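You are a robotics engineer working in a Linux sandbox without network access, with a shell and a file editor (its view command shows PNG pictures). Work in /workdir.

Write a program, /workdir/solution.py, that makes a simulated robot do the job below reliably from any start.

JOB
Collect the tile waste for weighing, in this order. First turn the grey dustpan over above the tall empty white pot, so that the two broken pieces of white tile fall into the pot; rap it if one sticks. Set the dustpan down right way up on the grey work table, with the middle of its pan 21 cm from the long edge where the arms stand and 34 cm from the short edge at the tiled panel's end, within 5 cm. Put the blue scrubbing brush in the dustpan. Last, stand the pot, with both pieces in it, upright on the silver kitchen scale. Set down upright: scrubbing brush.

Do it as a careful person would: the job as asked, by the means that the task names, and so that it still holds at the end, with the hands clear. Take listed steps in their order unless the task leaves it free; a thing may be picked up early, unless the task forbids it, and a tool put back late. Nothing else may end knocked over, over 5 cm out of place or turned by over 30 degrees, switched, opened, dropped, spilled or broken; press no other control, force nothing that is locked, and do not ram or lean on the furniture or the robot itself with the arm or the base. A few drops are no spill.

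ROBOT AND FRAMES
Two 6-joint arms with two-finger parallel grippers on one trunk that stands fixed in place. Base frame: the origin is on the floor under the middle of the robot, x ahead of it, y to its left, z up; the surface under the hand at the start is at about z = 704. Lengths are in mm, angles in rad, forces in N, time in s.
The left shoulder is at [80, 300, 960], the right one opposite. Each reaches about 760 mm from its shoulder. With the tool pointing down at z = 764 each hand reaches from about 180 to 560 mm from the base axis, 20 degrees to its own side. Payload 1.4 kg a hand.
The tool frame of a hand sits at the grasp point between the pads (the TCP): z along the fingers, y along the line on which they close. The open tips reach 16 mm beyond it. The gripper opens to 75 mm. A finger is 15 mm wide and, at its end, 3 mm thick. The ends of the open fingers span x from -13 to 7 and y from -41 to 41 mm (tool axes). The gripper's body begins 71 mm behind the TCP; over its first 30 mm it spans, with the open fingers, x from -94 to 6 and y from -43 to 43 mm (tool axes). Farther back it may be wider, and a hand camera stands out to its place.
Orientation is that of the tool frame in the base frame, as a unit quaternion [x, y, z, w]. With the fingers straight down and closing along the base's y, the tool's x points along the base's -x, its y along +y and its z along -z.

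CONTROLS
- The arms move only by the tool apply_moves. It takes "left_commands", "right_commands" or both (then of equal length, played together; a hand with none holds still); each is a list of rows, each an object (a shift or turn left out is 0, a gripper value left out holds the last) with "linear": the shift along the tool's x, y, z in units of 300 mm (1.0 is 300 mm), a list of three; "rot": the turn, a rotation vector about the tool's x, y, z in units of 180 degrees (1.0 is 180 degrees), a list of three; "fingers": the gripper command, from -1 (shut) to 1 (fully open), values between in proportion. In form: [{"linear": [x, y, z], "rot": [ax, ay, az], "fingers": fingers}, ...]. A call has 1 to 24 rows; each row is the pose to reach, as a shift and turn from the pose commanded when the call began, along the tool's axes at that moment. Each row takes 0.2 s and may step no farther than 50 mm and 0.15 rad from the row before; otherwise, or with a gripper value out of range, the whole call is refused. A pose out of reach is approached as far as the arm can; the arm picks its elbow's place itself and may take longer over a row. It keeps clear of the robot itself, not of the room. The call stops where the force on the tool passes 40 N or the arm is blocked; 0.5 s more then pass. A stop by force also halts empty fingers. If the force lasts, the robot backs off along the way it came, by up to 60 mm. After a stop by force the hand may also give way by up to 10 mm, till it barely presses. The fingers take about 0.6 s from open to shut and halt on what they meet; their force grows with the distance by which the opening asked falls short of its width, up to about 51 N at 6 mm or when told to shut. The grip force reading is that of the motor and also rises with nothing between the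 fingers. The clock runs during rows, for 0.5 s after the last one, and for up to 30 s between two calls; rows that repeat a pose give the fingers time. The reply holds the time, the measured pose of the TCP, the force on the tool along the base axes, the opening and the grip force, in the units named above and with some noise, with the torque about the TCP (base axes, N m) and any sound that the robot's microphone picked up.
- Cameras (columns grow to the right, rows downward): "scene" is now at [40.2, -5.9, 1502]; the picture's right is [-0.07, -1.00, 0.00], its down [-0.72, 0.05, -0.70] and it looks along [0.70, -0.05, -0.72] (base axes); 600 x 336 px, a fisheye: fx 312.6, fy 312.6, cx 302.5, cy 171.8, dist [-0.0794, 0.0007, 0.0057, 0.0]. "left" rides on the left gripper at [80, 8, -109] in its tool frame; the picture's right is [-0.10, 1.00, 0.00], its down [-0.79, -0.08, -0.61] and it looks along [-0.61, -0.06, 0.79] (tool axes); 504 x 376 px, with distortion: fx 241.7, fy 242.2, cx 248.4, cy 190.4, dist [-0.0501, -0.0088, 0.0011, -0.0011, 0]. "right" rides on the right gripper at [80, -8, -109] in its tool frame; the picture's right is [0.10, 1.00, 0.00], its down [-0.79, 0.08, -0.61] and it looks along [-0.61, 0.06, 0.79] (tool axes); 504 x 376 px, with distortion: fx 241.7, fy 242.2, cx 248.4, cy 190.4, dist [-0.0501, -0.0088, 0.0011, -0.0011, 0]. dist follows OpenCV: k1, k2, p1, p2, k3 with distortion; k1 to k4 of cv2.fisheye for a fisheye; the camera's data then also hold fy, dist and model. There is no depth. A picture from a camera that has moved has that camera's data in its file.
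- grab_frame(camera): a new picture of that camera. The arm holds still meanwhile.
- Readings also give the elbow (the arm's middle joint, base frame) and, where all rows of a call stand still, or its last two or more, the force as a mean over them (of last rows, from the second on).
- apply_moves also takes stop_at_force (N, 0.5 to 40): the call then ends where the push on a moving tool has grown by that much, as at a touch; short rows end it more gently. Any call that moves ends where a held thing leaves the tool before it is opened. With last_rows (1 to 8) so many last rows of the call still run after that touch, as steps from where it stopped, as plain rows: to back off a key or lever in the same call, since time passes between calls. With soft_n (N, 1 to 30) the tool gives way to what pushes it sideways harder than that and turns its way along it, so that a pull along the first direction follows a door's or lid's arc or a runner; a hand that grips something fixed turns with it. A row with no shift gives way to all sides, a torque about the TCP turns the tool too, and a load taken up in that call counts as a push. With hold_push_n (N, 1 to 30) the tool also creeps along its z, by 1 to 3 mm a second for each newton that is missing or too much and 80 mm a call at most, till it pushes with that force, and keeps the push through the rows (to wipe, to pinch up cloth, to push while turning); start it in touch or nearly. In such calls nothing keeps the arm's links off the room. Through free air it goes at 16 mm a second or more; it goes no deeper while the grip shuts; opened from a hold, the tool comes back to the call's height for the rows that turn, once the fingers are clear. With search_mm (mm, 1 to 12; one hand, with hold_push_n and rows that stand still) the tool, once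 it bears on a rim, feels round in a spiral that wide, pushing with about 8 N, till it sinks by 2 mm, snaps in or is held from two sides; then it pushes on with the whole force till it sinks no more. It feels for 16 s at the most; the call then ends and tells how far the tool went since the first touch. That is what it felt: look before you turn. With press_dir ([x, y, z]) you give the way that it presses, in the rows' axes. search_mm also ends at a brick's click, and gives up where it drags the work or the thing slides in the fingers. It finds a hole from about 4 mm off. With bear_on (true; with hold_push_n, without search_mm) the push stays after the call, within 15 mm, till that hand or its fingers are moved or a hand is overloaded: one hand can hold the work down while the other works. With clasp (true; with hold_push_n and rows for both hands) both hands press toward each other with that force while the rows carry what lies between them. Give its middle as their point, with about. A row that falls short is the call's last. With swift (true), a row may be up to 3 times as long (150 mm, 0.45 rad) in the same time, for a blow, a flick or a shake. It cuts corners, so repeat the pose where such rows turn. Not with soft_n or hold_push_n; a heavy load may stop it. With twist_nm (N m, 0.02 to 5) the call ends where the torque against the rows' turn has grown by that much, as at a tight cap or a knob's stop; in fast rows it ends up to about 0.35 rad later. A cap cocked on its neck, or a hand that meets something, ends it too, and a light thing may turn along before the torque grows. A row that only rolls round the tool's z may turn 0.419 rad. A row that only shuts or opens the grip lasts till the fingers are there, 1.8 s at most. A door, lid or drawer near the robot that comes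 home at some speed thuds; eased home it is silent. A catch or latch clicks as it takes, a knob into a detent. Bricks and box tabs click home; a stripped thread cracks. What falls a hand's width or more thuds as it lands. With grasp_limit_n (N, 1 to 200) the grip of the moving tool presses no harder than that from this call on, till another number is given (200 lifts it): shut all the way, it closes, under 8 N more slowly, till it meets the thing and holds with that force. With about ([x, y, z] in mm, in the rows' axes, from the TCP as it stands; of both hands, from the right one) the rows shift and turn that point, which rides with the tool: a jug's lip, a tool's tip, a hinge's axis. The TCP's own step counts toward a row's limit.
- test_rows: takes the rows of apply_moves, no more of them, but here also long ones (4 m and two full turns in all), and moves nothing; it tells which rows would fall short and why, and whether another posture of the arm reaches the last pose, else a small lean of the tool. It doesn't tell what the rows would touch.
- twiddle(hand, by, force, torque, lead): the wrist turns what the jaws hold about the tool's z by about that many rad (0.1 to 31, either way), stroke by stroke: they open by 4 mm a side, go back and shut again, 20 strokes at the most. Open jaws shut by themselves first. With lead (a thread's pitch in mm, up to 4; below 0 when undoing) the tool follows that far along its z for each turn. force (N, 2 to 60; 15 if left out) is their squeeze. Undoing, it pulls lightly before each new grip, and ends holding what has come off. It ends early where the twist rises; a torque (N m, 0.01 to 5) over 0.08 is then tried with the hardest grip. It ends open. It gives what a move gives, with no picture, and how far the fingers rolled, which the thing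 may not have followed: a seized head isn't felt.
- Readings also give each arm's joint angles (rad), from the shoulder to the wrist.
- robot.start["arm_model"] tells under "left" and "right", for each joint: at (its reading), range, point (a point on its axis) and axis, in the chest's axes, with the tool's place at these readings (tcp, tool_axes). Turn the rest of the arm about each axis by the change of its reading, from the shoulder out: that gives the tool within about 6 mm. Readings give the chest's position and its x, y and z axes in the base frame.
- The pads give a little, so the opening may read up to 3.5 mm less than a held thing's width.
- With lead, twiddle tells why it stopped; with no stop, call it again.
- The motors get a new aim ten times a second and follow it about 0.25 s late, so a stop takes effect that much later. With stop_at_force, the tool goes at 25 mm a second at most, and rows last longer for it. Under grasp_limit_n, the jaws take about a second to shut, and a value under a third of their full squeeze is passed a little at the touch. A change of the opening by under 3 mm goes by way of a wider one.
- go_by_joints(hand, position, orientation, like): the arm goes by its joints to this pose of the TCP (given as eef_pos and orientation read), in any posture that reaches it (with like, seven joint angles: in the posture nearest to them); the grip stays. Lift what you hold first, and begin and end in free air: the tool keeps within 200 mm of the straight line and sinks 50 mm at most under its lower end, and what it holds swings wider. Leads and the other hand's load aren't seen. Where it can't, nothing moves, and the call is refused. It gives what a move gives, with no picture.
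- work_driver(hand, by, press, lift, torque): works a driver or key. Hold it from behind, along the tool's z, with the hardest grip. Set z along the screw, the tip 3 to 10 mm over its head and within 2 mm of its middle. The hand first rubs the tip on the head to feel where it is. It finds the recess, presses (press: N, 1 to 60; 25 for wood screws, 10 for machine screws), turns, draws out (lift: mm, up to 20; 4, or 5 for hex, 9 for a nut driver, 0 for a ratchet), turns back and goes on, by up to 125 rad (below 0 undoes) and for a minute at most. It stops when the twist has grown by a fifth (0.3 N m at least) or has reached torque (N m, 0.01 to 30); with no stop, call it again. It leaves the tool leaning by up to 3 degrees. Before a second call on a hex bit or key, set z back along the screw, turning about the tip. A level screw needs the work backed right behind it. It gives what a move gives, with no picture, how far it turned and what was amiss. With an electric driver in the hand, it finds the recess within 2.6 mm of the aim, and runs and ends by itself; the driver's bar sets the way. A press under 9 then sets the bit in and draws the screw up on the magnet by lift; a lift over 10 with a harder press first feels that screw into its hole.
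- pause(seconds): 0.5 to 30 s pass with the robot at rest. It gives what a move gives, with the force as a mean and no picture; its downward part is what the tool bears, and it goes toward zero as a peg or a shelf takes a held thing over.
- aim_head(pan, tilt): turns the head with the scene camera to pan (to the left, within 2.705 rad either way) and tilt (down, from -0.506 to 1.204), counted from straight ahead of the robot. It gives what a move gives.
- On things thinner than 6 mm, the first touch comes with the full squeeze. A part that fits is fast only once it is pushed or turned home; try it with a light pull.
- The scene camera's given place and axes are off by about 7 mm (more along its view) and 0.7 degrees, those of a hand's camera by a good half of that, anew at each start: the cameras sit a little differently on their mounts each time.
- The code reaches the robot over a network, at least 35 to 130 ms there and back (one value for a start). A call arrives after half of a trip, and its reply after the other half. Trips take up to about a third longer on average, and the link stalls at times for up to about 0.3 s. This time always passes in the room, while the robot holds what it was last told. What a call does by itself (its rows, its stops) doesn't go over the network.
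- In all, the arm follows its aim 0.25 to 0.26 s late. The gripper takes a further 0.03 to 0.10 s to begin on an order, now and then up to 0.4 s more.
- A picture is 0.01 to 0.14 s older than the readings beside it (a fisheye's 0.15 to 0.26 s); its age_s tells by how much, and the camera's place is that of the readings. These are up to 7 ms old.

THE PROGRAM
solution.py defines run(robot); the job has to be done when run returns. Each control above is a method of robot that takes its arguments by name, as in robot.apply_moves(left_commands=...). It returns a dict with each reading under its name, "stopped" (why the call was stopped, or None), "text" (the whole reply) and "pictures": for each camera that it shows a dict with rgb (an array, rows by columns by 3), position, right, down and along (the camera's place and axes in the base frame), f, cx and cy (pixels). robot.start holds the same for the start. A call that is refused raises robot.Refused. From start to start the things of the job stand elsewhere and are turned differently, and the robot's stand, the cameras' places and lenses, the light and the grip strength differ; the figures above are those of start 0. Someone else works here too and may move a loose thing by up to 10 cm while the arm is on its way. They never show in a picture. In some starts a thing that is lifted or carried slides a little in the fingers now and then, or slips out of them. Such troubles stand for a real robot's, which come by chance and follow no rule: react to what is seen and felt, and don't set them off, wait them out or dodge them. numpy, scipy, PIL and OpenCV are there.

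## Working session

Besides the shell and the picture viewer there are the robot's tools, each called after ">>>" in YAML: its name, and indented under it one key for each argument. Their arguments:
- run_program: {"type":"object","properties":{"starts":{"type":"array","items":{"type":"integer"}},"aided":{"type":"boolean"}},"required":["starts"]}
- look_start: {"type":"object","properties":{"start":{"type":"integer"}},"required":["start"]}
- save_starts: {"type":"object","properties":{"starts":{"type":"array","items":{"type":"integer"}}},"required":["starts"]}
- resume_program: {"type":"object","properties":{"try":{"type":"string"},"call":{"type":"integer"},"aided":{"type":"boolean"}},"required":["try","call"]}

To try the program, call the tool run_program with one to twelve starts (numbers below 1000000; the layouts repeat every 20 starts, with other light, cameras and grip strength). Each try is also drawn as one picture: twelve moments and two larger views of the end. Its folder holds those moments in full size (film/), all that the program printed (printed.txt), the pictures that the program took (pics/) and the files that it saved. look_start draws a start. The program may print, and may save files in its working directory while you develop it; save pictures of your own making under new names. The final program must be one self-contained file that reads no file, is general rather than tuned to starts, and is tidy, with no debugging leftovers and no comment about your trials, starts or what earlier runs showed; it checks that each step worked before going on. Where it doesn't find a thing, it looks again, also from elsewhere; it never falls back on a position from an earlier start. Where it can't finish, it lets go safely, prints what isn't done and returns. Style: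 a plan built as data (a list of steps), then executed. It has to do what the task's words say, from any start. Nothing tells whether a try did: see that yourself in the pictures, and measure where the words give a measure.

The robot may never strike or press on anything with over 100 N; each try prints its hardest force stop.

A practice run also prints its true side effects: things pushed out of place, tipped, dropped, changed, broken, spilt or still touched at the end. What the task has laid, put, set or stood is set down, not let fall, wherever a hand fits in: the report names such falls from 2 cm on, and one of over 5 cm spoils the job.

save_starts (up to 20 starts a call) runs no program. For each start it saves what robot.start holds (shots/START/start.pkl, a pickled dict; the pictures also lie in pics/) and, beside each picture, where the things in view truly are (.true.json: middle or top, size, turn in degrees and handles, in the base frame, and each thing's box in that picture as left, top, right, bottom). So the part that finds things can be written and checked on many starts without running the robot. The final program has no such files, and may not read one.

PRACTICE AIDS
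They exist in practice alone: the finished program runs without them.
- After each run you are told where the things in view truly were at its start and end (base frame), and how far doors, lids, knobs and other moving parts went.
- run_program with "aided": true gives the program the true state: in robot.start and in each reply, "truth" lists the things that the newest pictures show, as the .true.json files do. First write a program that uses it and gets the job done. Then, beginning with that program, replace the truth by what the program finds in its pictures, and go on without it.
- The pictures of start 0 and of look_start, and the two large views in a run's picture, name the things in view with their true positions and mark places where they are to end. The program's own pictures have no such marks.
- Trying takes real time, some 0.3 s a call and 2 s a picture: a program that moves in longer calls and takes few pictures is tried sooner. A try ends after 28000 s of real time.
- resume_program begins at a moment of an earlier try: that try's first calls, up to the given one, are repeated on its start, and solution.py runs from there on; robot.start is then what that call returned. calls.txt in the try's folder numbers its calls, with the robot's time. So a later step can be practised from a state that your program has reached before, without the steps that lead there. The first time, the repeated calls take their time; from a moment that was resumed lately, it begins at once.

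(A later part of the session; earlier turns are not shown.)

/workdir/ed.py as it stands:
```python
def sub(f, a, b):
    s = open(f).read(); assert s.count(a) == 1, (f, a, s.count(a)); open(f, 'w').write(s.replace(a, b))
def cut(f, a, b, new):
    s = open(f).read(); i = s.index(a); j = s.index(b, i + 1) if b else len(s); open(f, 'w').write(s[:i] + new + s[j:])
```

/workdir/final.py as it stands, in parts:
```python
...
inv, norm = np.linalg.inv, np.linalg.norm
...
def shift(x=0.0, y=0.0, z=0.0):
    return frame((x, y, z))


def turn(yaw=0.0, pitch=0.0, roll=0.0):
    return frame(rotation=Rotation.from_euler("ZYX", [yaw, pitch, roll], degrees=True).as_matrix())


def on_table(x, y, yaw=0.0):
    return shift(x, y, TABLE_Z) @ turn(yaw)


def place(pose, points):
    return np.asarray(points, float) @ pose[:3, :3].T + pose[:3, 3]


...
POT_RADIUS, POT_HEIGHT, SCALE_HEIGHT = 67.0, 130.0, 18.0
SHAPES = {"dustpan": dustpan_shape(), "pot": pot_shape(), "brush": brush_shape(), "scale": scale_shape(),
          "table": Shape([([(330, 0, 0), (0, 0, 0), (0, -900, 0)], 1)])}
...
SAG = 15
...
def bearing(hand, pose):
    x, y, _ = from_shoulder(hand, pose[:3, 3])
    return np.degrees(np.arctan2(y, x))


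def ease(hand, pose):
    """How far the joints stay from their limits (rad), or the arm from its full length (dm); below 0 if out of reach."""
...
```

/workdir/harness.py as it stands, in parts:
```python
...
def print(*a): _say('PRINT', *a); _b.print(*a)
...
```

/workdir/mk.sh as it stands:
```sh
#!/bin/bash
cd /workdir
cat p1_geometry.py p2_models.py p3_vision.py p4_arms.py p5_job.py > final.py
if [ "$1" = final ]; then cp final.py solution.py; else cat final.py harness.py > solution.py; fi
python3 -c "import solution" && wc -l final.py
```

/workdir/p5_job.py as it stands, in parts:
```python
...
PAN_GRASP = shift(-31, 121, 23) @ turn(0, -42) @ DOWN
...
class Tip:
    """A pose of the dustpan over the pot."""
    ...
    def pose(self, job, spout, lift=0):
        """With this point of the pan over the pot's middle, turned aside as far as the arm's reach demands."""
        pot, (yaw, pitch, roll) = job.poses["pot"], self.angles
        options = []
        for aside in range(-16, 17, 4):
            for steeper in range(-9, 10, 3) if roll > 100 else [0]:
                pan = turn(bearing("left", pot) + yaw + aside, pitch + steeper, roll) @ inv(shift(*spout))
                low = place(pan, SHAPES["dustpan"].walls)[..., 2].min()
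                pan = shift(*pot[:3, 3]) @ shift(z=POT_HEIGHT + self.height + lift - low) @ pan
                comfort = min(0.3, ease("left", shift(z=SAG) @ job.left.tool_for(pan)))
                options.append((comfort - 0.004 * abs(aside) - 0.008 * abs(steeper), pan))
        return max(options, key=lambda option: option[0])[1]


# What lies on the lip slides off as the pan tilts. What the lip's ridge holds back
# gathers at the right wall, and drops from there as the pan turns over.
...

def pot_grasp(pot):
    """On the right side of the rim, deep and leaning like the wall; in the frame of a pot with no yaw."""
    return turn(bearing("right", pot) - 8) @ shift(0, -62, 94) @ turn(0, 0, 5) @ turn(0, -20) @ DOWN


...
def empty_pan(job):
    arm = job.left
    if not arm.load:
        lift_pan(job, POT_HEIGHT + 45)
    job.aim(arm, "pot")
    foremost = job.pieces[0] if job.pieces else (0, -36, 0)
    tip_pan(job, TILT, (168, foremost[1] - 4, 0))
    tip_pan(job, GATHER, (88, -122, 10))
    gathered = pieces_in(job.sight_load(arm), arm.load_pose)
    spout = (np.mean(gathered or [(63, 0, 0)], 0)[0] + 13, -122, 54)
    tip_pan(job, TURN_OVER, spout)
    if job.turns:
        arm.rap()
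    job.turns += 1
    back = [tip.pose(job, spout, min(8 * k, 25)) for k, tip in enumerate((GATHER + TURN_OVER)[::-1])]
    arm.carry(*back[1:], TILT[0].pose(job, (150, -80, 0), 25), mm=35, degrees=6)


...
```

```bash
cd /workdir; cat > x34.py <<'E'
from dev import *
np.set_printoptions(precision=2)
def e(d,yaw,pitch,roll,h=20,spout=(76,-122,54),tw=turn()):
    pot=on_table(60+d*np.cos(-.7),300+d*np.sin(-.7))
    pan = turn(bearing("left", pot) + yaw, pitch, roll) @ inv(shift(*spout))
    low = place(pan, SHAPES["dustpan"].walls)[..., 2].min()
    pan = shift(*pot[:3, 3]) @ shift(z=POT_HEIGHT + h - low) @ pan
    return ease('left',shift(z=SAG)@pan@PAN_GRASP@tw)
yaws=range(-28,29,4)
print('          ',np.array(yaws))
for d in(470,530,590,620):
    for pitch,roll in((8,87),(8,96),(4,104),(8,104),(12,104),(18,104),(14,110),(26,110),(35,118)):
        print(d,'%2d %3d'%(pitch,roll),' '.join('%4d'%(100*e(d,y,pitch,roll)) for y in yaws))
E
python3 x34.py; python3 tiltstat.py 038 2>/dev/null | head -20
```

```text
           [-28 -24 -20 -16 -12  -8  -4   0   4   8  12  16  20  24  28]
470  8  87   48   50   52   54   57   56   47   38   29   22   15   10  -11  -70   -2
470  8  96   32   32   33   33   33   34   35   27   18   10    3  -26 -132   -3  -16
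470  4 104   17   14   11    7    2   -3  -12  -26  -47  -83 -226 -197 -184 -183   -3
470  8 104   15   14   12    9    6    3   -2  -10  -23  -49 -104 -209 -188 -195  -19
470 12 104   14   13   12   11   10    9    7    3   -1  -11  -41 -227 -193  -20  -37
470 18 104   12   12   13   14   15   16   18   20   19   13    6    1  -33  -52  -65
470 14 110    0   -1   -3   -5   -8  -11  -16  -23  -34  -53  -91 -242 -217  -20  -43
470 26 110   -1    0    0    1    3    5    8   11   17   16   10    5  -18  -73  -95
470 35 118  -18  -16  -15  -13  -10   -8   -5    0    4   12   16   11  -11  -59 -103
530  8  87   47   49   51   53   56   59   51   42   34   26   19   13   10  -22  -49
530  8  96   32   32   32   33   33   34   34   33   25   17    9    1  -39  -55  -69
530  4 104   18   16   13   10    6    1   -4  -13  -27  -48  -84 -247 -231  -23  -50
530  8 104   16   15   13   11    9    6    2   -3  -11  -25  -52 -106 -253  -41  -67
530 12 104   14   13   13   12   11   10    8    6    3   -2  -13  -49  -12  -66  -88
530 18 104   11   12   13   13   14   15   17   18   21   18   11    5  -16 -101 -117
530 14 110    1    0   -1   -3   -5   -8  -12  -16  -23  -35  -55  -95   -2  -58  -90
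530 26 110   -2   -1    0    0    2    3    6    8   12   18   15    9  -26  -95 -142
530 35 118  -19  -18  -16  -14  -12  -10   -8   -4    0    5    4  -16  -43  -82 -133
590  8  87   47   49   51   53   55   58   54   46   38   30   22   16   -7  -55  -93
590  8  96   32   32   32   33   33   33   34   35   29   21   13    6    0 -109 -122
590  4 104   19   17   14   12    8    4    0   -7  -16  -31  -56  -95  -17  -64  -97
590  8 104   16   15   14   12   10    8    4    0   -5  -14  -31  -64  -15  -80 -115
590 12 104   14   14   13   12   12   11    9    8    5    1   -4  -20  -80 -105 -138
590 18 104   11   12   12   13   14   15   16   17   19   22   15    4  -24 -126 -170
590 14 110    1    0    0   -2   -4   -6   -9  -13  -18  -26  -39  -63  -19  -88 -135
590 26 110   -2   -2   -1    0    1    2    4    6   10    2  -14  -33  -59 -110 -181
590 35 118  -20  -18  -17  -16  -14  -12   -9   -7  -10  -27  -44  -63  -86 -117 -163
620  8  87   47   49   51   53   55   58   56   47   39   31   24    7  -25  -72 -115
620  8  96   32   32   32   33   33   33   34   34   31   23   15    8    1 -134 -150
620  4 104   19   17   15   12    9    5    1   -4  -13  -26  -47  -81  -32  -84 -120
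620  8 104   17   15   14   12   11    8    5    2   -3  -11  -25  -51  -26  -96 -139
620 12 104   14   14   13   13   12   11   10    8    6    3   -2  -14   -6 -114 -164
620 18 104   11   12   12   13   13   14   15   17   19   11   -3  -20  -44 -122 -196
620 14 110    2    0    0   -2   -3   -5   -8  -12  -16  -23  -34   -1  -35 -100 -156
620 26 110   -3   -2   -1    0    0    2    4    6   -7  -23  -39  -57  -81 -123 -196
620 35 118  -20  -19  -18  -16  -14  -12   -4  -20  -36  -53  -70  -88 -110 -138 -180
038_start150 level  36 12  18 30  27 r30  74 r52  49 r72  22 r87  24 r96  16 r103  32 r110  13 r118  13
038_start180 level  23 12  20 30  21 r30  62 r52  50 r72  29 r87  18 r96  13 r103  26 r110  20 r118  20
038_start181 level  19 12  12 30  27 r30  54 r52  40 r72  31 r87  41 r96  30 r103  51 r110  44 r118  47
038_start185 level  30 12  26 30  24 r30  73 r52  53 r72  42 r87  31 r96  26 r103  46 r110  28 r118  43
038_start186 level  22 12  25 30  27 r30  75 r52  50 r72  20 r87  17 r96  22 r103  34 r110  29 r118  15
038_start189 level  39 12  30 30  36 r30  77 r52  60 r72  34 r87  31 r96  24 r103  35 r110  32 r118  45
038_start191 level  18 12  21 30  30 r30  64 r52  44 r72  28 r87   4 r96  29 r103  25 r110  22 r118  25
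038_start200 level  27 12  18 30  26 r30  70 r52  51 r72  28 r87  37 r96  29 r103  42 r110  43 r118  42
038_start201 level  38 12  31 30  30 r30  74 r52  57 r72  36 r87  34 r96  20 r103  20 r110  31 r118  32
038_start202 level  40 12  25 30  27 r30  74 r52  48 r72  29 r87  29 r96  20 r103  27 r110  24 r118  34
038_start203 level  36 12  23 30  33 r30  69 r52  53 r72  10 r87  20 r96  27 r103  39 r110  35 r118   -
038_start204 level  29 12  22 30  23 r30  68 r52  47 r72  32 r87  29 r96  19 r103  26 r110  24 r118  16
```

```bash
cd /workdir; python3 - <<'E'
from ed import *
cut('p5_job.py','# What lies on the lip','def pot_grasp','''# What lies on the lip slides off as the pan tilts. What the lip's ridge holds back gathers at the
# right wall and topples from there as the pan turns over; the wall is kept level, or it would slide.
TILT = [Tip((15, 1, 0), 38, 5, True), Tip((15, 12, 0), 28, 3, True), Tip((15, 30, 0), 16, 1.2), Tip((10, 12, 0), 35, 3)]
GATHER = [Tip((2, 10, 30), 40, 3), Tip((-8, 10, 52), 40, 3, True)]
TURN_OVER = [Tip((-15, 8, 72), 32, 3, True), Tip((-19, 7, 88), 25, 2.5, True), Tip((-20, 7, 97), 23, 1.5),
             Tip((-20, 7, 105), 22, 1), Tip((-10, 22, 108), 28, 2), Tip((4, 35, 116), 28, 2)]


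''')
sub('p5_job.py','if roll > 100 else [0]','if pitch > 15 and roll else [0]')
sub('p5_job.py','[0] + 13, -122, 54)','[0], -122, 54)')
E
./mk.sh; for s in 189 203 200; do echo == $s; grep -E "PRINT|brush" runs/038_start$s/full.txt | grep -v "move\|fingers " | cut -c1-260 | sed -E 's/ustpan.*\| brush/brush/; s/\| (tri|quad).*//' | awk '/place_brush|PRINT/{f=1} f' | head -34; done
```

```text
1052 final.py
== 189
  PIC 21 left place_brush/pick brush [413 446 746] t0 
  PIC 22 left place_brush/pick brush [366 401 746] t0 
PRINT Trouble: the brush is not where it was.
  PIC 23 scene review/survey brush [366 401 746] t0 
    find brush (array([371.1, 409.5, 704.1]), 57) [0.81, 0.54, 0.53, 0.51, 0.5]
  PIC 24 left place_brush/pick brush [366 401 746] t0 
  PIC 25 left place_brush/pick brush [366 401 746] t0 
  PIC 26 left place_brush/pick brush [366 401 746] t0 
PRINT forced slip 40 [-44 161 63]
 186.0 l place_brush 2 [461.4 344.3 840.7] [91 -4.2 0.6] w 43.5 F [-2 -0 -1] lag [-3 -3 -3 0 -0 -0] ease 0.57 0.59 
PRINT Trouble: the brush left the fingers.
  PIC 27 scene review/survey brush [459 373 772] t23 
    find brush (array([465.9, 364.9, 734 ]), 92) [0.83, 0.61, 0.53, 0.53, 0.51]
  PIC 28 left place_brush/pick brush [459 373 772] t23 
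  PIC 29 left place_brush/pick brush [459 373 772] t23 
  PIC 30 left place_brush/pick brush [459 373 772] t23 
  PIC 31 left place_brush/aim_near brush [499 185 817] t3 
  PIC 32 scene review/survey brush [505 187 750] t0 
    find brush (array([510.5, 194 , 707.5]), 88) [0.81, 0.8, 0.62, 0.62, 0.62]
  PIC 33 right weigh_pot/lift_pot/pick brush [505 187 750] t0 
  PIC 34 right weigh_pot/lift_pot/pick brush [505 187 750] t0 
  PIC 35 right weigh_pot/lift_pot/pick brush [505 187 750] t0 
  PIC 36 right weigh_pot/lift_pot/pick brush [505 187 750] t0 
  PIC 37 scene weigh_pot/aim/sight_load brush [505 187 750] t0 
  PIC 38 scene weigh_pot/aim/sight_load brush [505 187 750] t0
  PIC 39 scene review/survey brush [505 187 750] t0
    find brush (array([509.1, 193.2, 709.1]), 88) [0.81, 0.8, 0.63, 0.63, 0.62]
PRINT Done.
== 203
  PIC 22 left place_brush/pick brush [478 392 746] t0 
  PIC 23 left place_brush/pick brush [478 392 746] t0 
  PIC 24 left place_brush/pick brush [478 392 746] t0 
  PIC 25 left place_brush/pick brush [478 392 746] t0 
PRINT forced slip -32 [-44 87 63]
 164.6 l place_brush 2 [507.9 233.9 855.4] [-94.9 3.3 14.3] w 43.9 F [-4 1 -0] lag [19 -3 23 3 -3 -2] ease 0.66 0.64 
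PRINT Trouble: the brush left the fingers.
  PIC 26 scene review/survey brush [500 226 794] t0 
    find brush (array([533.5, 258.7, 705.9]), -87) [0.7, 0.64, 0.62, 0.57, 0.53]
  PIC 27 left place_brush/pick brush [500 226 794] t0 
PRINT Trouble: the brush is not where it was.
  PIC 28 scene review/survey brush [500 226 794] t0 
    find brush (array([515.9, 256.9, 730.1]), -79) [0.71, 0.64, 0.63, 0.63, 0.57]
  PIC 29 left place_brush/pick brush [500 226 794] t0 
  PIC 30 left place_brush/pick brush [500 226 794] t0 
  PIC 31 left place_brush/pick brush [500 226 794] t0 
  PIC 32 left place_brush/pick brush [500 226 794] t0 
  PIC 33 left place_brush/pick brush [500 226 794] t0 
  PIC 34 left place_brush/aim_near brush [539 140 858] t18 
  PIC 35 scene review/survey brush [573 141 750] t0 
    find brush (array([575.7, 154.5, 709.1]), -89) [0.75, 0.75, 0.71, 0.66, 0.55]
  PIC 36 right weigh_pot/lift_pot/pick brush [573 141 750] t0 
  PIC 37 right weigh_pot/lift_pot/pick brush [573 141 750] t0 
  PIC 38 right weigh_pot/lift_pot/pick brush [573 141 750] t0 
  PIC 39 scene weigh_pot/aim/sight_load brush [573 141 750] t0 
  PIC 40 scene weigh_pot/aim/sight_load brush [573 141 750] t0 
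  PIC 41 scene review/survey brush [573 141 750] t0 
    find brush (array([577.4, 154.3, 706.6]), -91) [0.76, 0.76, 0.68, 0.66, 0.58]
PRINT Not done: a piece of tile lies on the table, not in the pot
== 200
  PIC 16 left place_brush/pick brush [342 474 746] t0 
  PIC 17 left place_brush/pick brush [342 474 746] t0 
  PIC 18 left place_brush/pick brush [342 474 746] t0 
PRINT forced slip -35 [-44 84 63]
 131.7 l place_brush 2 [409.9 343.8 845.3] [88.9 1.3 0.3] w 44.8 F [3 0 -2] lag [1 -3 3 1 -1 -0] ease 0.65 0.67 
PRINT Trouble: the brush left the fingers.
  PIC 19 scene review/survey brush [407 337 794] t0 
    find brush (array([440 , 376.1, 704.6]), -87) [0.63, 0.58, 0.52, 0.48, 0.45]
  PIC 20 left place_brush/pick brush [407 337 794] t0 
PRINT Trouble: the brush is not where it was.
  PIC 21 scene review/survey brush [407 337 794] t0 
    find brush (array([439.7, 375.4, 705.2]), -86) [0.66, 0.6, 0.58, 0.54, 0.49]
  PIC 22 left place_brush/pick brush [407 337 794] t0 
PRINT Trouble: the brush is not where it was.
  PIC 23 scene review/survey brush [407 337 794] t0 
    find brush (array([438.4, 375.6, 706.6]), -86) [0.65, 0.6, 0.6, 0.55, 0.48]
  PIC 24 left place_brush/pick brush [407 337 794] t0 
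PRINT Trouble: the brush is not where it was.
  PIC 25 scene review/survey brush [407 337 794] t0 
    find brush (array([439.3, 375.5, 707 ]), -86) [0.65, 0.61, 0.6, 0.53, 0.48]
  PIC 26 left place_brush/pick brush [407 337 794] t0 
PRINT Trouble: the brush is not where it was.
  PIC 27 scene review/survey brush [407 337 794] t0 
    find brush (array([439.8, 375.4, 707.4]), -86) [0.65, 0.59, 0.58, 0.57, 0.5]
  PIC 28 left place_brush/pick brush [407 337 794] t0 
PRINT Trouble: the brush is not where it was.
  PIC 29 scene review/survey brush [407 337 794] t0 
    find brush (array([438.6, 374.2, 707.8]), -86) [0.64, 0.59, 0.57, 0.55, 0.49]
  PIC 30 left place_brush/pick brush [407 337 794] t0 
PRINT Trouble: the brush is not where it was.
  PIC 31 scene review/survey brush [407 337 794] t0 
    find brush (array([437.5, 374.5, 709 ]), -86) [0.63, 0.62, 0.57, 0.57, 0.48]
  PIC 32 left place_brush/pick brush [407 337 794] t0 
PRINT Trouble: the brush is not where it was.
```

>>> run_program:
  starts: [206,207,208,209,210,211,212,213,214,215,216,223]
  aided: true

```text
start 206: the program ran to its end; ended at 221 s after 118 calls; force stops 0; side effects: none; picture: runs/040_start206/film.png
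truly, at the start (base frame, mm): dustpan middle [542.0, 197.0, 736.0], turned 0.0 degrees; mixing pot middle [498.0, -72.0, 769.0], turned 143.0 degrees; broken tile piece middle [650.0, 154.0, 714.0], turned -90.0 degrees; broken tile piece middle [562.0, 162.0, 711.0], turned -90.0 degrees; work table front strip top [480.0, -70.0, 704.0], turned -90.0 degrees; scrubbing brush middle [509.0, 456.0, 746.0], turned 118.0 degrees; dustpan top [580.0, 197.0, 709.0], turned 0.0 degrees; kitchen scale pan top [498.0, -273.0, 722.0], turned -90.0 degrees; kitchen scale tare button middle [394.0, -328.0, 723.0], slid to -0.0 (shut 0.0, open 2.0); kitchen scale middle [480.0, -273.0, 713.0], turned -90.0 degrees; rubber mallet middle [700.0, -183.0, 733.0], turned -87.0 degrees; tiling sponge middle [730.0, 425.0, 727.0]
truly, at the end (base frame, mm): dustpan middle [519.0, 189.0, 736.0], turned -1.0 degrees; mixing pot middle [508.0, -277.0, 787.0], turned 118.0 degrees; work table front strip top [480.0, -70.0, 704.0], turned -90.0 degrees; scrubbing brush middle [565.0, 187.0, 750.0], turned 89.0 degrees; dustpan top [557.0, 189.0, 709.0], turned -1.0 degrees; lifter lever middle [459.0, -740.0, 766.0], turned to 48.0 degrees (shut 48.0, open 0.0); suction lifter middle [480.0, -740.0, 760.0], turned -90.0 degrees
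truly, parts that move: kitchen scale tare button slides from 0 (shut) to 2 (open) mm: -0 at the start, -0 to -0 on the way, -0 at the end; lifter lever turns from 48 (shut) to 0 (open) degrees: 48 at the start, 48 to 48 on the way, 48 at the end
Trouble: the brush is not where it was.
Done.

start 207: the program ran to its end; ended at 188 s after 108 calls; force stops 0; side effects: none; picture: runs/040_start207/film.png
truly, at the start (base frame, mm): dustpan middle [475.0, 100.0, 736.0], turned 0.0 degrees; mixing pot middle [436.0, -132.0, 769.0], turned 167.0 degrees; broken tile piece middle [583.0, 57.0, 714.0], turned -90.0 degrees; broken tile piece middle [495.0, 65.0, 711.0], turned -90.0 degrees; work table front strip top [380.0, -70.0, 704.0], turned -90.0 degrees; scrubbing brush middle [329.0, 386.0, 746.0], turned -167.0 degrees; dustpan top [513.0, 100.0, 709.0], turned 0.0 degrees; kitchen scale pan top [431.0, -370.0, 722.0], turned -90.0 degrees; kitchen scale middle [413.0, -370.0, 713.0], turned -90.0 degrees; kitchen scale tare button middle [327.0, -425.0, 723.0], slid to -0.0 (shut 0.0, open 2.0); rubber mallet middle [633.0, -280.0, 733.0], turned -87.0 degrees; tiling sponge middle [630.0, 425.0, 727.0]; notched spreader middle [600.0, -624.0, 739.0], turned -86.0 degrees
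truly, at the end (base frame, mm): dustpan middle [415.0, 184.0, 736.0], turned -1.0 degrees; mixing pot middle [434.0, -374.0, 787.0], turned 127.0 degrees; work table front strip top [380.0, -70.0, 704.0], turned -90.0 degrees; scrubbing brush middle [452.0, 189.0, 750.0], turned -91.0 degrees; dustpan top [453.0, 183.0, 709.0], turned -1.0 degrees; lifter lever middle [359.0, -740.0, 766.0], turned to 48.0 degrees (shut 48.0, open 0.0); suction lifter middle [380.0, -740.0, 760.0], turned -90.0 degrees; kitchen scale middle [413.0, -370.0, 713.0], turned -90.0 degrees; notched spreader middle [600.0, -624.0, 739.0], turned -86.0 degrees
truly, parts that move: kitchen scale tare button slides from 0 (shut) to 2 (open) mm: -0 at the start, -0 to -0 on the way, -0 at the end; lifter lever turns from 48 (shut) to 0 (open) degrees: 48 at the start, 48 to 48 on the way, 48 at the end
Done.

start 208: the program ran to its end; ended at 229 s after 132 calls; force stops 0; side effects: none; picture: runs/040_start208/film.png
truly, at the start (base frame, mm): dustpan middle [507.0, 50.0, 736.0], turned 0.0 degrees; mixing pot middle [448.0, -222.0, 769.0], turned 39.0 degrees; broken tile piece middle [615.0, 7.0, 714.0], turned -90.0 degrees; broken tile piece middle [527.0, 15.0, 711.0], turned -90.0 degrees; work table front strip top [480.0, -120.0, 704.0], turned -90.0 degrees; scrubbing brush middle [554.0, 377.0, 746.0], turned 155.0 degrees; dustpan top [545.0, 50.0, 709.0], turned 0.0 degrees; kitchen scale pan top [463.0, -420.0, 722.0], turned -90.0 degrees; kitchen scale middle [445.0, -420.0, 713.0], turned -90.0 degrees; kitchen scale tare button middle [359.0, -475.0, 723.0], slid to -0.0 (shut 0.0, open 2.0); rubber mallet middle [665.0, -330.0, 733.0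], turned -87.0 degrees; tiling sponge middle [730.0, 375.0, 727.0]
truly, at the end (base frame, mm): dustpan middle [514.0, 143.0, 736.0], turned -1.0 degrees; mixing pot middle [472.0, -429.0, 787.0], turned 10.0 degrees; work table front strip top [480.0, -120.0, 704.0], turned -90.0 degrees; scrubbing brush middle [573.0, 135.0, 750.0], turned 90.0 degrees; dustpan top [552.0, 143.0, 709.0], turned -1.0 degrees; kitchen scale pan top [463.0, -420.0, 722.0], turned -90.0 degrees; kitchen scale tare button middle [359.0, -475.0, 723.0], slid to -0.0 (shut 0.0, open 2.0); kitchen scale middle [445.0, -420.0, 713.0], turned -90.0 degrees; lifter lever middle [459.0, -790.0, 766.0], turned to 48.0 degrees (shut 48.0, open 0.0); suction lifter middle [480.0, -790.0, 760.0], turned -90.0 degrees
truly, parts that move: kitchen scale tare button slides from 0 (shut) to 2 (open) mm: -0 at the start, -0 to -0 on the way, -0 at the end; lifter lever turns from 48 (shut) to 0 (open) degrees: 48 at the start, 48 to 48 on the way, 48 at the end
Trouble: the pot is not where it was.
Done.

start 209: the program ran to its end; ended at 218 s after 133 calls; force stops 0; side effects: none; picture: runs/040_start209/film.png
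truly, at the start (base frame, mm): dustpan middle [527.0, 100.0, 736.0], turned 0.0 degrees; mixing pot middle [522.0, -185.0, 769.0], turned 5.0 degrees; broken tile piece middle [635.0, 57.0, 714.0], turned -90.0 degrees; broken tile piece middle [547.0, 65.0, 711.0], turned -90.0 degrees; work table front strip top [430.0, -70.0, 704.0], turned -90.0 degrees; scrubbing brush middle [413.0, 446.0, 746.0], turned 59.0 degrees; dustpan top [565.0, 100.0, 709.0], turned 0.0 degrees; kitchen scale pan top [483.0, -370.0, 722.0], turned -90.0 degrees; kitchen scale middle [465.0, -370.0, 713.0], turned -90.0 degrees; kitchen scale tare button middle [379.0, -425.0, 723.0], slid to -0.0 (shut 0.0, open 2.0); rubber mallet middle [685.0, -280.0, 733.0], turned -87.0 degrees; tiling sponge middle [680.0, 425.0, 727.0]; notched spreader middle [650.0, -624.0, 739.0], turned -86.0 degrees
truly, at the end (base frame, mm): dustpan middle [456.0, 185.0, 736.0], turned 0.0 degrees; mixing pot middle [491.0, -375.0, 787.0], turned -28.0 degrees; work table front strip top [430.0, -70.0, 704.0], turned -90.0 degrees; scrubbing brush middle [491.0, 192.0, 750.0], turned 89.0 degrees; dustpan top [494.0, 185.0, 709.0], turned 0.0 degrees; kitchen scale pan top [483.0, -370.0, 722.0], turned -90.0 degrees; lifter lever middle [409.0, -740.0, 766.0], turned to 48.0 degrees (shut 48.0, open 0.0); kitchen scale tare button middle [379.0, -425.0, 723.0], slid to -0.0 (shut 0.0, open 2.0); suction lifter middle [430.0, -740.0, 760.0], turned -90.0 degrees; kitchen scale middle [465.0, -370.0, 713.0], turned -90.0 degrees
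truly, parts that move: kitchen scale tare button slides from 0 (shut) to 2 (open) mm: -0 at the start, -0 to -0 on the way, -0 at the end; lifter lever turns from 48 (shut) to 0 (open) degrees: 48 at the start, 48 to 48 on the way, 48 at the end
Done.

start 210: the program ran to its end; ended at 212 s after 129 calls; force stops 0; side effects: none; picture: runs/040_start210/film.png
truly, at the start (base frame, mm): dustpan middle [492.0, 84.0, 736.0], turned 0.0 degrees; mixing pot middle [493.0, -184.0, 769.0], turned -103.0 degrees; broken tile piece middle [600.0, 41.0, 714.0], turned -90.0 degrees; broken tile piece middle [512.0, 49.0, 711.0], turned -90.0 degrees; work table front strip top [430.0, -120.0, 704.0], turned -90.0 degrees; scrubbing brush middle [445.0, 402.0, 746.0], turned -156.0 degrees; dustpan top [530.0, 84.0, 709.0], turned 0.0 degrees; kitchen scale pan top [448.0, -386.0, 722.0], turned -90.0 degrees; kitchen scale middle [430.0, -386.0, 713.0], turned -90.0 degrees; kitchen scale tare button middle [344.0, -441.0, 723.0], slid to -0.0 (shut 0.0, open 2.0); rubber mallet middle [650.0, -296.0, 733.0], turned -87.0 degrees; tiling sponge middle [680.0, 375.0, 727.0]
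truly, at the end (base frame, mm): dustpan middle [461.0, 140.0, 736.0], turned -1.0 degrees; mixing pot middle [456.0, -392.0, 787.0], turned -134.0 degrees; work table front strip top [430.0, -120.0, 704.0], turned -90.0 degrees; scrubbing brush middle [502.0, 142.0, 750.0], turned -107.0 degrees; dustpan top [499.0, 139.0, 709.0], turned -1.0 degrees; kitchen scale pan top [448.0, -386.0, 722.0], turned -90.0 degrees; kitchen scale tare button middle [344.0, -441.0, 723.0], slid to -0.0 (shut 0.0, open 2.0); lifter lever middle [409.0, -790.0, 766.0], turned to 48.0 degrees (shut 48.0, open 0.0); kitchen scale middle [430.0, -386.0, 713.0], turned -90.0 degrees; suction lifter middle [430.0, -790.0, 760.0], turned -90.0 degrees
truly, parts that move: kitchen scale tare button slides from 0 (shut) to 2 (open) mm: -0 at the start, -0 to -0 on the way, -0 at the end; lifter lever turns from 48 (shut) to 0 (open) degrees: 48 at the start, 48 to 48 on the way, 48 at the end
Done.

start 211: the program ran to its end; ended at 341 s after 154 calls; force stops 0; side effects: brush tipped; brush was dropped, not set down; scrubbing brush was let fall 6 cm into its place; picture: runs/040_start211/film.png
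truly, at the start (base frame, mm): dustpan middle [492.0, 197.0, 736.0], turned 0.0 degrees; mixing pot middle [478.0, -55.0, 769.0], turned -155.0 degrees; broken tile piece middle [600.0, 154.0, 714.0], turned -90.0 degrees; broken tile piece middle [512.0, 162.0, 711.0], turned -90.0 degrees; work table front strip top [430.0, -20.0, 704.0], turned -90.0 degrees; scrubbing brush middle [388.0, 485.0, 746.0], turned 135.0 degrees; dustpan top [530.0, 197.0, 709.0], turned 0.0 degrees; kitchen scale pan top [448.0, -273.0, 722.0], turned -90.0 degrees; kitchen scale tare button middle [344.0, -328.0, 723.0], slid to -0.0 (shut 0.0, open 2.0); kitchen scale middle [430.0, -273.0, 713.0], turned -90.0 degrees; rubber mallet middle [650.0, -183.0, 733.0], turned -87.0 degrees; tiling sponge middle [680.0, 475.0, 727.0]; notched spreader middle [650.0, -574.0, 739.0], turned -86.0 degrees; lifter lever middle [409.0, -690.0, 766.0], turned to 48.0 degrees (shut 48.0, open 0.0); suction lifter middle [430.0, -690.0, 760.0], turned -90.0 degrees
truly, at the end (base frame, mm): dustpan middle [473.0, 245.0, 736.0], turned -1.0 degrees; mixing pot middle [475.0, -58.0, 769.0], turned -155.0 degrees; broken tile piece middle [478.0, -54.0, 719.0], turned -131.0 degrees; work table front strip top [430.0, -20.0, 704.0], turned -90.0 degrees; scrubbing brush middle [542.0, 449.0, 730.0], turned 65.0 degrees; dustpan top [510.0, 245.0, 709.0], turned -1.0 degrees; kitchen scale pan top [448.0, -273.0, 722.0], turned -90.0 degrees; lifter lever middle [409.0, -690.0, 766.0], turned to 48.0 degrees (shut 48.0, open 0.0); suction lifter middle [430.0, -690.0, 760.0], turned -90.0 degrees; grout float middle [430.0, -870.0, 739.0], turned -98.0 degrees
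truly, parts that move: kitchen scale tare button slides from 0 (shut) to 2 (open) mm: -0 at the start, -0 to -0 on the way, -0 at the end; lifter lever turns from 48 (shut) to 0 (open) degrees: 48 at the start, 48 to 48 on the way, 48 at the end
Trouble: the brush left the fingers.
Trouble: the brush is not where it was.
Trouble: the brush is not where it was.
Trouble: the brush is not where it was.
Trouble: the brush is not where it was.
Trouble: the brush is not where it was.
Trouble: the brush is not where it was.
Trouble: the brush is not where it was.
Not done: put the brush in the dustpan; stand the pot on the scale

start 212: the program ran to its end; ended at 322 s after 188 calls; force stops 0; side effects: none; picture: runs/040_start212/film.png
truly, at the start (base frame, mm): dustpan middle [522.0, 100.0, 736.0], turned 0.0 degrees; mixing pot middle [507.0, -147.0, 769.0], turned 30.0 degrees; broken tile piece middle [630.0, 57.0, 714.0], turned -90.0 degrees; broken tile piece middle [542.0, 65.0, 711.0], turned -90.0 degrees; work table front strip top [430.0, -70.0, 704.0], turned -90.0 degrees; scrubbing brush middle [489.0, 437.0, 746.0], turned 166.0 degrees; dustpan top [560.0, 100.0, 709.0], turned 0.0 degrees; kitchen scale pan top [478.0, -370.0, 722.0], turned -90.0 degrees; kitchen scale middle [460.0, -370.0, 713.0], turned -90.0 degrees; kitchen scale tare button middle [374.0, -425.0, 723.0], slid to -0.0 (shut 0.0, open 2.0); rubber mallet middle [680.0, -280.0, 733.0], turned -87.0 degrees; tiling sponge middle [680.0, 425.0, 727.0]; notched spreader middle [650.0, -624.0, 739.0], turned -86.0 degrees
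truly, at the end (base frame, mm): dustpan middle [470.0, 193.0, 736.0], turned 0.0 degrees; mixing pot middle [485.0, -375.0, 787.0], turned -12.0 degrees; work table front strip top [430.0, -70.0, 704.0], turned -90.0 degrees; scrubbing brush middle [513.0, 183.0, 750.0], turned 106.0 degrees; dustpan top [508.0, 193.0, 709.0], turned 0.0 degrees; lifter lever middle [409.0, -740.0, 766.0], turned to 48.0 degrees (shut 48.0, open 0.0); suction lifter middle [430.0, -740.0, 760.0], turned -90.0 degrees; kitchen scale middle [460.0, -370.0, 713.0], turned -90.0 degrees
truly, parts that move: kitchen scale tare button slides from 0 (shut) to 2 (open) mm: -0 at the start, -0 to -0 on the way, -0 at the end; lifter lever turns from 48 (shut) to 0 (open) degrees: 48 at the start, 48 to 48 on the way, 48 at the end
Trouble: the left arm was stopped: stopped in row 19 (left hand): the arm was blocked; the commanded pose is now the measured one.
Trouble: the dustpan is not where it was.
Done.

start 213: the program ran to its end; ended at 213 s after 134 calls; force stops 0; side effects: none; picture: runs/040_start213/film.png
truly, at the start (base frame, mm): dustpan middle [534.0, 100.0, 736.0], turned 0.0 degrees; mixing pot middle [526.0, -195.0, 769.0], turned -178.0 degrees; broken tile piece middle [642.0, 57.0, 714.0], turned -90.0 degrees; broken tile piece middle [554.0, 65.0, 711.0], turned -90.0 degrees; work table front strip top [430.0, -70.0, 704.0], turned -90.0 degrees; scrubbing brush middle [534.0, 446.0, 746.0], turned 87.0 degrees; dustpan top [572.0, 100.0, 709.0], turned 0.0 degrees; kitchen scale pan top [490.0, -370.0, 722.0], turned -90.0 degrees; kitchen scale middle [472.0, -370.0, 713.0], turned -90.0 degrees; kitchen scale tare button middle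 [386.0, -425.0, 723.0], slid to -0.0 (shut 0.0, open 2.0); rubber mallet middle [692.0, -280.0, 733.0], turned -87.0 degrees; tiling sponge middle [680.0, 425.0, 727.0]; notched spreader middle [650.0, -624.0, 739.0], turned -86.0 degrees
truly, at the end (base frame, mm): dustpan middle [464.0, 193.0, 736.0], turned 0.0 degrees; mixing pot middle [494.0, -375.0, 787.0], turned 148.0 degrees; work table front strip top [430.0, -70.0, 704.0], turned -90.0 degrees; scrubbing brush middle [510.0, 192.0, 750.0], turned 90.0 degrees; dustpan top [502.0, 193.0, 709.0], turned 0.0 degrees; kitchen scale pan top [490.0, -370.0, 722.0], turned -90.0 degrees; kitchen scale tare button middle [386.0, -425.0, 723.0], slid to -0.0 (shut 0.0, open 2.0); lifter lever middle [409.0, -740.0, 766.0], turned to 48.0 degrees (shut 48.0, open 0.0); suction lifter middle [430.0, -740.0, 760.0], turned -90.0 degrees; kitchen scale middle [472.0, -370.0, 713.0], turned -90.0 degrees
truly, parts that move: kitchen scale tare button slides from 0 (shut) to 2 (open) mm: -0 at the start, -0 to -0 on the way, -0 at the end; lifter lever turns from 48 (shut) to 0 (open) degrees: 48 at the start, 48 to 48 on the way, 48 at the end
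Done.

start 214: the program ran to its end; ended at 284 s after 168 calls; force stops 0; side effects: none; picture: runs/040_start214/film.png
truly, at the start (base frame, mm): dustpan middle [542.0, 235.0, 736.0], turned 0.0 degrees; mixing pot middle [497.0, -44.0, 769.0], turned 37.0 degrees; broken tile piece middle [650.0, 192.0, 714.0], turned -90.0 degrees; broken tile piece middle [563.0, 200.0, 711.0], turned -90.0 degrees; work table front strip top [480.0, -20.0, 704.0], turned -90.0 degrees; scrubbing brush middle [456.0, 507.0, 746.0], turned 4.0 degrees; dustpan top [580.0, 235.0, 709.0], turned 0.0 degrees; kitchen scale pan top [498.0, -235.0, 722.0], turned -90.0 degrees; kitchen scale tare button middle [394.0, -290.0, 723.0], slid to -0.0 (shut 0.0, open 2.0); kitchen scale middle [480.0, -235.0, 713.0], turned -90.0 degrees; rubber mallet middle [700.0, -145.0, 733.0], turned -87.0 degrees; tiling sponge middle [730.0, 475.0, 727.0]; lifter lever middle [459.0, -690.0, 766.0], turned to 48.0 degrees (shut 48.0, open 0.0); suction lifter middle [480.0, -690.0, 760.0], turned -90.0 degrees; notched spreader middle [700.0, -574.0, 739.0], turned -86.0 degrees
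truly, at the end (base frame, mm): dustpan middle [525.0, 241.0, 736.0], turned -1.0 degrees; mixing pot middle [512.0, -242.0, 787.0], turned 1.0 degrees; work table front strip top [480.0, -20.0, 704.0], turned -90.0 degrees; scrubbing brush middle [576.0, 240.0, 750.0], turned 88.0 degrees; dustpan top [562.0, 240.0, 709.0], turned -1.0 degrees; lifter lever middle [459.0, -690.0, 766.0], turned to 48.0 degrees (shut 48.0, open 0.0); suction lifter middle [480.0, -690.0, 760.0], turned -90.0 degrees
truly, parts that move: kitchen scale tare button slides from 0 (shut) to 2 (open) mm: -0 at the start, -0 to -0 on the way, -0 at the end; lifter lever turns from 48 (shut) to 0 (open) degrees: 48 at the start, 48 to 48 on the way, 48 at the end
Trouble: the dustpan left the fingers.
Trouble: the dustpan left the fingers.
Trouble: the brush left the fingers.
Done.

start 215: the program ran to its end; ended at 177 s after 104 calls; force stops 0; side effects: none; picture: runs/040_start215/film.png
truly, at the start (base frame, mm): dustpan middle [492.0, 197.0, 736.0], turned 0.0 degrees; mixing pot middle [482.0, -44.0, 769.0], turned 179.0 degrees; broken tile piece middle [600.0, 154.0, 714.0], turned -90.0 degrees; broken tile piece middle [512.0, 162.0, 711.0], turned -90.0 degrees; work table front strip top [430.0, -70.0, 704.0], turned -90.0 degrees; scrubbing brush middle [367.0, 441.0, 746.0], turned -143.0 degrees; dustpan top [530.0, 197.0, 709.0], turned 0.0 degrees; kitchen scale pan top [448.0, -273.0, 722.0], turned -90.0 degrees; kitchen scale tare button middle [344.0, -328.0, 723.0], slid to -0.0 (shut 0.0, open 2.0); kitchen scale middle [430.0, -273.0, 713.0], turned -90.0 degrees; rubber mallet middle [650.0, -183.0, 733.0], turned -87.0 degrees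; tiling sponge middle [680.0, 425.0, 727.0]; notched spreader middle [650.0, -624.0, 739.0], turned -86.0 degrees
truly, at the end (base frame, mm): dustpan middle [469.0, 191.0, 736.0], turned -1.0 degrees; mixing pot middle [454.0, -278.0, 787.0], turned 147.0 degrees; broken tile piece middle [487.0, -260.0, 749.0], turned -60.0 degrees; work table front strip top [430.0, -70.0, 704.0], turned -90.0 degrees; scrubbing brush middle [515.0, 190.0, 750.0], turned -91.0 degrees; dustpan top [507.0, 191.0, 709.0], turned -1.0 degrees; lifter lever middle [409.0, -740.0, 766.0], turned to 48.0 degrees (shut 48.0, open 0.0); suction lifter middle [430.0, -740.0, 760.0], turned -90.0 degrees; kitchen scale middle [430.0, -273.0, 713.0], turned -90.0 degrees
truly, parts that move: kitchen scale tare button slides from 0 (shut) to 2 (open) mm: -0 at the start, -0 to -0 on the way, -0 at the end; lifter lever turns from 48 (shut) to 0 (open) degrees: 48 at the start, 48 to 48 on the way, 48 at the end
Done.

start 216: the program ran to its end; ended at 218 s after 123 calls; force stops 0; side effects: none; picture: runs/040_start216/film.png
truly, at the start (base frame, mm): dustpan middle [542.0, 100.0, 736.0], turned 0.0 degrees; mixing pot middle [504.0, -151.0, 769.0], turned 180.0 degrees; broken tile piece middle [650.0, 57.0, 714.0], turned -90.0 degrees; broken tile piece middle [562.0, 65.0, 711.0], turned -90.0 degrees; work table front strip top [430.0, -70.0, 704.0], turned -90.0 degrees; scrubbing brush middle [345.0, 441.0, 746.0], turned 109.0 degrees; dustpan top [580.0, 100.0, 709.0], turned 0.0 degrees; kitchen scale pan top [498.0, -370.0, 722.0], turned -90.0 degrees; kitchen scale middle [480.0, -370.0, 713.0], turned -90.0 degrees; kitchen scale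 tare button middle [394.0, -425.0, 723.0], slid to -0.0 (shut 0.0, open 2.0); tiling sponge middle [680.0, 425.0, 727.0]; rubber mallet middle [700.0, -280.0, 733.0], turned -87.0 degrees; notched spreader middle [650.0, -624.0, 739.0], turned -86.0 degrees
truly, at the end (base frame, mm): dustpan middle [467.0, 192.0, 736.0], turned -1.0 degrees; mixing pot middle [501.0, -375.0, 787.0], turned 142.0 degrees; work table front strip top [430.0, -70.0, 704.0], turned -90.0 degrees; scrubbing brush middle [506.0, 196.0, 750.0], turned 89.0 degrees; dustpan top [505.0, 192.0, 709.0], turned -1.0 degrees; kitchen scale pan top [498.0, -370.0, 722.0], turned -90.0 degrees; lifter lever middle [409.0, -740.0, 766.0], turned to 48.0 degrees (shut 48.0, open 0.0); kitchen scale tare button middle [394.0, -425.0, 723.0], slid to -0.0 (shut 0.0, open 2.0); suction lifter middle [430.0, -740.0, 760.0], turned -90.0 degrees; kitchen scale middle [480.0, -370.0, 713.0], turned -90.0 degrees
truly, parts that move: kitchen scale tare button slides from 0 (shut) to 2 (open) mm: -0 at the start, -0 to -0 on the way, -0 at the end; lifter lever turns from 48 (shut) to 0 (open) degrees: 48 at the start, 48 to 48 on the way, 48 at the end
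Done.

start 223: the program ran to its end; ended at 213 s after 126 calls; force stops 0; side effects: none; picture: runs/040_start223/film.png
truly, at the start (base frame, mm): dustpan middle [542.0, 15.0, 736.0], turned 0.0 degrees; mixing pot middle [500.0, -222.0, 769.0], turned 32.0 degrees; broken tile piece middle [650.0, -28.0, 714.0], turned -90.0 degrees; broken tile piece middle [562.0, -20.0, 711.0], turned -90.0 degrees; work table front strip top [480.0, -120.0, 704.0], turned -90.0 degrees; scrubbing brush middle [478.0, 392.0, 746.0], turned -26.0 degrees; dustpan top [580.0, 15.0, 709.0], turned 0.0 degrees; kitchen scale pan top [498.0, -455.0, 722.0], turned -90.0 degrees; kitchen scale middle [480.0, -455.0, 713.0], turned -90.0 degrees; kitchen scale tare button middle [394.0, -510.0, 723.0], slid to -0.0 (shut 0.0, open 2.0); rubber mallet middle [700.0, -365.0, 733.0], turned -87.0 degrees; tiling sponge middle [730.0, 375.0, 727.0]
truly, at the end (base frame, mm): dustpan middle [516.0, 137.0, 736.0], turned 0.0 degrees; mixing pot middle [510.0, -464.0, 787.0], turned -23.0 degrees; work table front strip top [480.0, -120.0, 704.0], turned -90.0 degrees; scrubbing brush middle [554.0, 131.0, 750.0], turned -90.0 degrees; dustpan top [554.0, 136.0, 709.0], turned 0.0 degrees; kitchen scale pan top [498.0, -455.0, 722.0], turned -90.0 degrees; kitchen scale tare button middle [394.0, -510.0, 723.0], slid to -0.0 (shut 0.0, open 2.0); kitchen scale middle [480.0, -455.0, 713.0], turned -90.0 degrees; lifter lever middle [459.0, -790.0, 766.0], turned to 48.0 degrees (shut 48.0, open 0.0); suction lifter middle [480.0, -790.0, 760.0], turned -90.0 degrees
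truly, parts that move: kitchen scale tare button slides from 0 (shut) to 2 (open) mm: -0 at the start, -0 to -0 on the way, -0 at the end; lifter lever turns from 48 (shut) to 0 (open) degrees: 48 at the start, 48 to 48 on the way, 48 at the end
Done.
```

```bash
cd /workdir; python3 chk.py 040; python3 x33.py 040 | sed -E 's/array//g; s/\. / /g; s/\.\]/]/g; s/\.,/,/g; s/ +/ /g'; python3 tiltstat.py 040
```

```text
040_start206 in in pan[  7. -11.] br[ 8. -2. 41.]t0 pot[10. -4. 65.] q 0.71 0.52 0.0 0.91 reach 0 | brush is not where it was. Done.
040_start207 in in pan[  3. -17.] br[-1.  6. 41.]t0 pot[ 3. -4. 65.] q 0.69 0.54 0.66 0.85 reach 0 | Done.
040_start208 in in pan[ 2. -7.] br[21. -8. 41.]t0 pot[ 9. -9. 65.] q 0.69 0.12 0.61 0.81 reach 0 | pot is not where it was. Done.
040_start209 in in pan[ -6. -15.] br[-3.  7. 41.]t0 pot[ 8. -5. 65.] q 0.69 0.55 0.67 0.77 reach 0 | Done.
040_start210 in in pan[ -1. -11.] br[ 3.  3. 41.]t0 pot[ 8. -6. 65.] q 0.69 0.49 0.61 0.75 reach 1 | Done.
040_start211 in in pan[10. -5.] br[ 32. 204.  21.]t106 pot[ 27. 215.  47.] q 0.69 0.52 0.23 9 reach 0 | brush left the fingers. brush is not where it was. brush is not where it was. brush is not where it was. brush is not where it was. brush is not where it was. brush is not where it was. brush is not where it was. Not done: put the brush in the dustpan; stand the pot on the scale
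040_start212 in in pan[ 8. -7.] br[  5. -10.  41.]t0 pot[ 7. -5. 65.] q 0.36 0.44 0.3 0.85 reach 1 | left arm was stopped: stopped in row 19 (left hand): the arm was blocked; the commanded pose is now the measured one. dustpan is not where it was. Done.
040_start213 in in pan[ 2. -7.] br[ 8. -1. 41.]t0 pot[ 4. -5. 65.] q 0.64 0.5 0.66 0.82 reach 0 | Done.
040_start214 in in pan[ 12. -10.] br[14.  0. 41.]t0 pot[14. -7. 65.] q 0.67 0.55 0.56 0.83 reach 0 | dustpan left the fingers. dustpan left the fingers. brush left the fingers. Done.
040_start215 in in pan[ 7. -9.] br[ 8. -1. 41.]t0 pot[ 6. -5. 65.] q 0.63 0.47 0.3 0.92 reach 0 | Done.
040_start216 in in pan[ 5. -8.] br[ 1.  4. 41.]t0 pot[ 3. -5. 65.] q 0.71 0.49 0.71 0.8 reach 0 | Done.
040_start223 in in pan[  4. -14.] br[ 0. -5. 41.]t0 pot[12. -9. 65.] q 0.7 0.54 0.76 0.77 reach 1 | Done.
040_start206 roll 96-103 pitch 8 cor [74 53 16] d [ -1 -6 -35] q [62] thuds [1, 0, 0] tri [-58 -56 186] 8 potmove [-0 -1] quad (([ 6, -9, 15]), 0)
040_start207 no thud
040_start208 roll 97-105 pitch 6 cor [75 54 42] d [ 2 -5 -22] q [61] thuds [1, 0, 0] tri [-1 0 8] 180 potmove [-1 -3] quad (([-14, -14, 14]), 10)
040_start209 roll 97-105 pitch 6 cor [68 56 42] d [ -1 -2 -14] q [62] thuds [1, 0, 0] tri [ 2 10 8] 0 potmove [-0 -3] quad (([-6, -9, 15]), 0)
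040_start210 no thud
040_start211 roll 93-102 pitch 6 cor [77 46 32] d [ 0 6 -16] q [62] thuds [1, 0, 0] tri [8 3 8] 0 potmove [ 0 -4] quad (([-2, 5, 15]), 0)
040_start212 roll 97-102 pitch 7 cor [105 64 20] d [ -4 -8 -48] q [63] thuds [1, 0, 0] tri [ 4 12 8] 0 potmove [0 0] quad (([ 0, -13, 15]), 180)
040_start213 roll 96-104 pitch 5 cor [68 50 41] d [ 4 10 -4] q [63] thuds [1, 0, 0] tri [2 1 8] 0 potmove [-3 -5] quad (([-4, -3, 15]), 0)
040_start214 roll 94-104 pitch 6 cor [76 38 33] d [7 8 0] q [62] thuds [1, 0, 0] tri [10 -3 8] 0 potmove [ 0 -1] quad (([ 4, -29, 37]), 50)
040_start215 roll 94-103 pitch 7 cor [78 51 28] d [-2 4 -9] q [63] thuds [1, 0, 0] tri [ 21 -13 12] 121 potmove [ 0 -1] quad (([-16, 33, 27]), 90)
040_start216 roll 95-102 pitch 8 cor [70 50 30] d [ -8 -4 -25] q [62] thuds [1, 0, 0] tri [3 7 8] 0 potmove [-1 -2] quad (([17, 7, 14]), 10)
040_start223 roll 96-103 pitch 8 cor [81 56 14] d [ 2 -6 -29] q [63] thuds [1, 0, 0] tri [-4 2 8] 180 potmove [-2 -2] quad (([-18, -8, 14]), 11)
040_start206 level  18 12  18 30  25 r30  64 r52  40 r72  21 r87  15 r96  35 r103  -0 r110  61 r118  28
040_start207 level  23 12  24 30  33 r30  75 r52  51 r72  36 r87  30 r96   2 r103   2 r110  28 r118  28
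040_start208 level  36 12  26 30  26 r30  73 r52  44 r72  35 r87  37 r96  54 r103  32 r110  68 r118  54
040_start209 level  40 12  34 30  37 r30  81 r52  57 r72  25 r87  31 r96  50 r103  36 r110  27 r118  27
040_start210 level  38 12  28 30  35 r30  80 r52  54 r72  42 r87  36 r96  49 r103  28 r110  51 r118   -
040_start211 level  20 12  18 30  33 r30  69 r52  45 r72  28 r87  21 r96  41 r103  25 r110  10 r118   -
040_start212 level   4 12  18 30  27 r30  65 r52  35 r72  32 r87  20 r96  -1 r103  -1 r110  55 r118   -
040_start213 level  32 12  24 30  30 r30  66 r52  58 r72  36 r87  28 r96  44 r103  40 r110  38 r118  35
040_start214 level  24 12  21 30  22 r30  67 r52  39 r72  29 r87  20 r96  34 r103  34 r110  37 r118  31
040_start215 level  31 12  20 30  23 r30  70 r52  49 r72  25 r87  17 r96  34 r103  24 r110  23 r118   -
040_start216 level  29 12  27 30  29 r30  71 r52  56 r72  16 r87  26 r96  43 r103  18 r110  28 r118   -
040_start223 level  37 12  14 30  32 r30  64 r52  52 r72   7 r87  18 r96  32 r103   2 r110  55 r118   -
```

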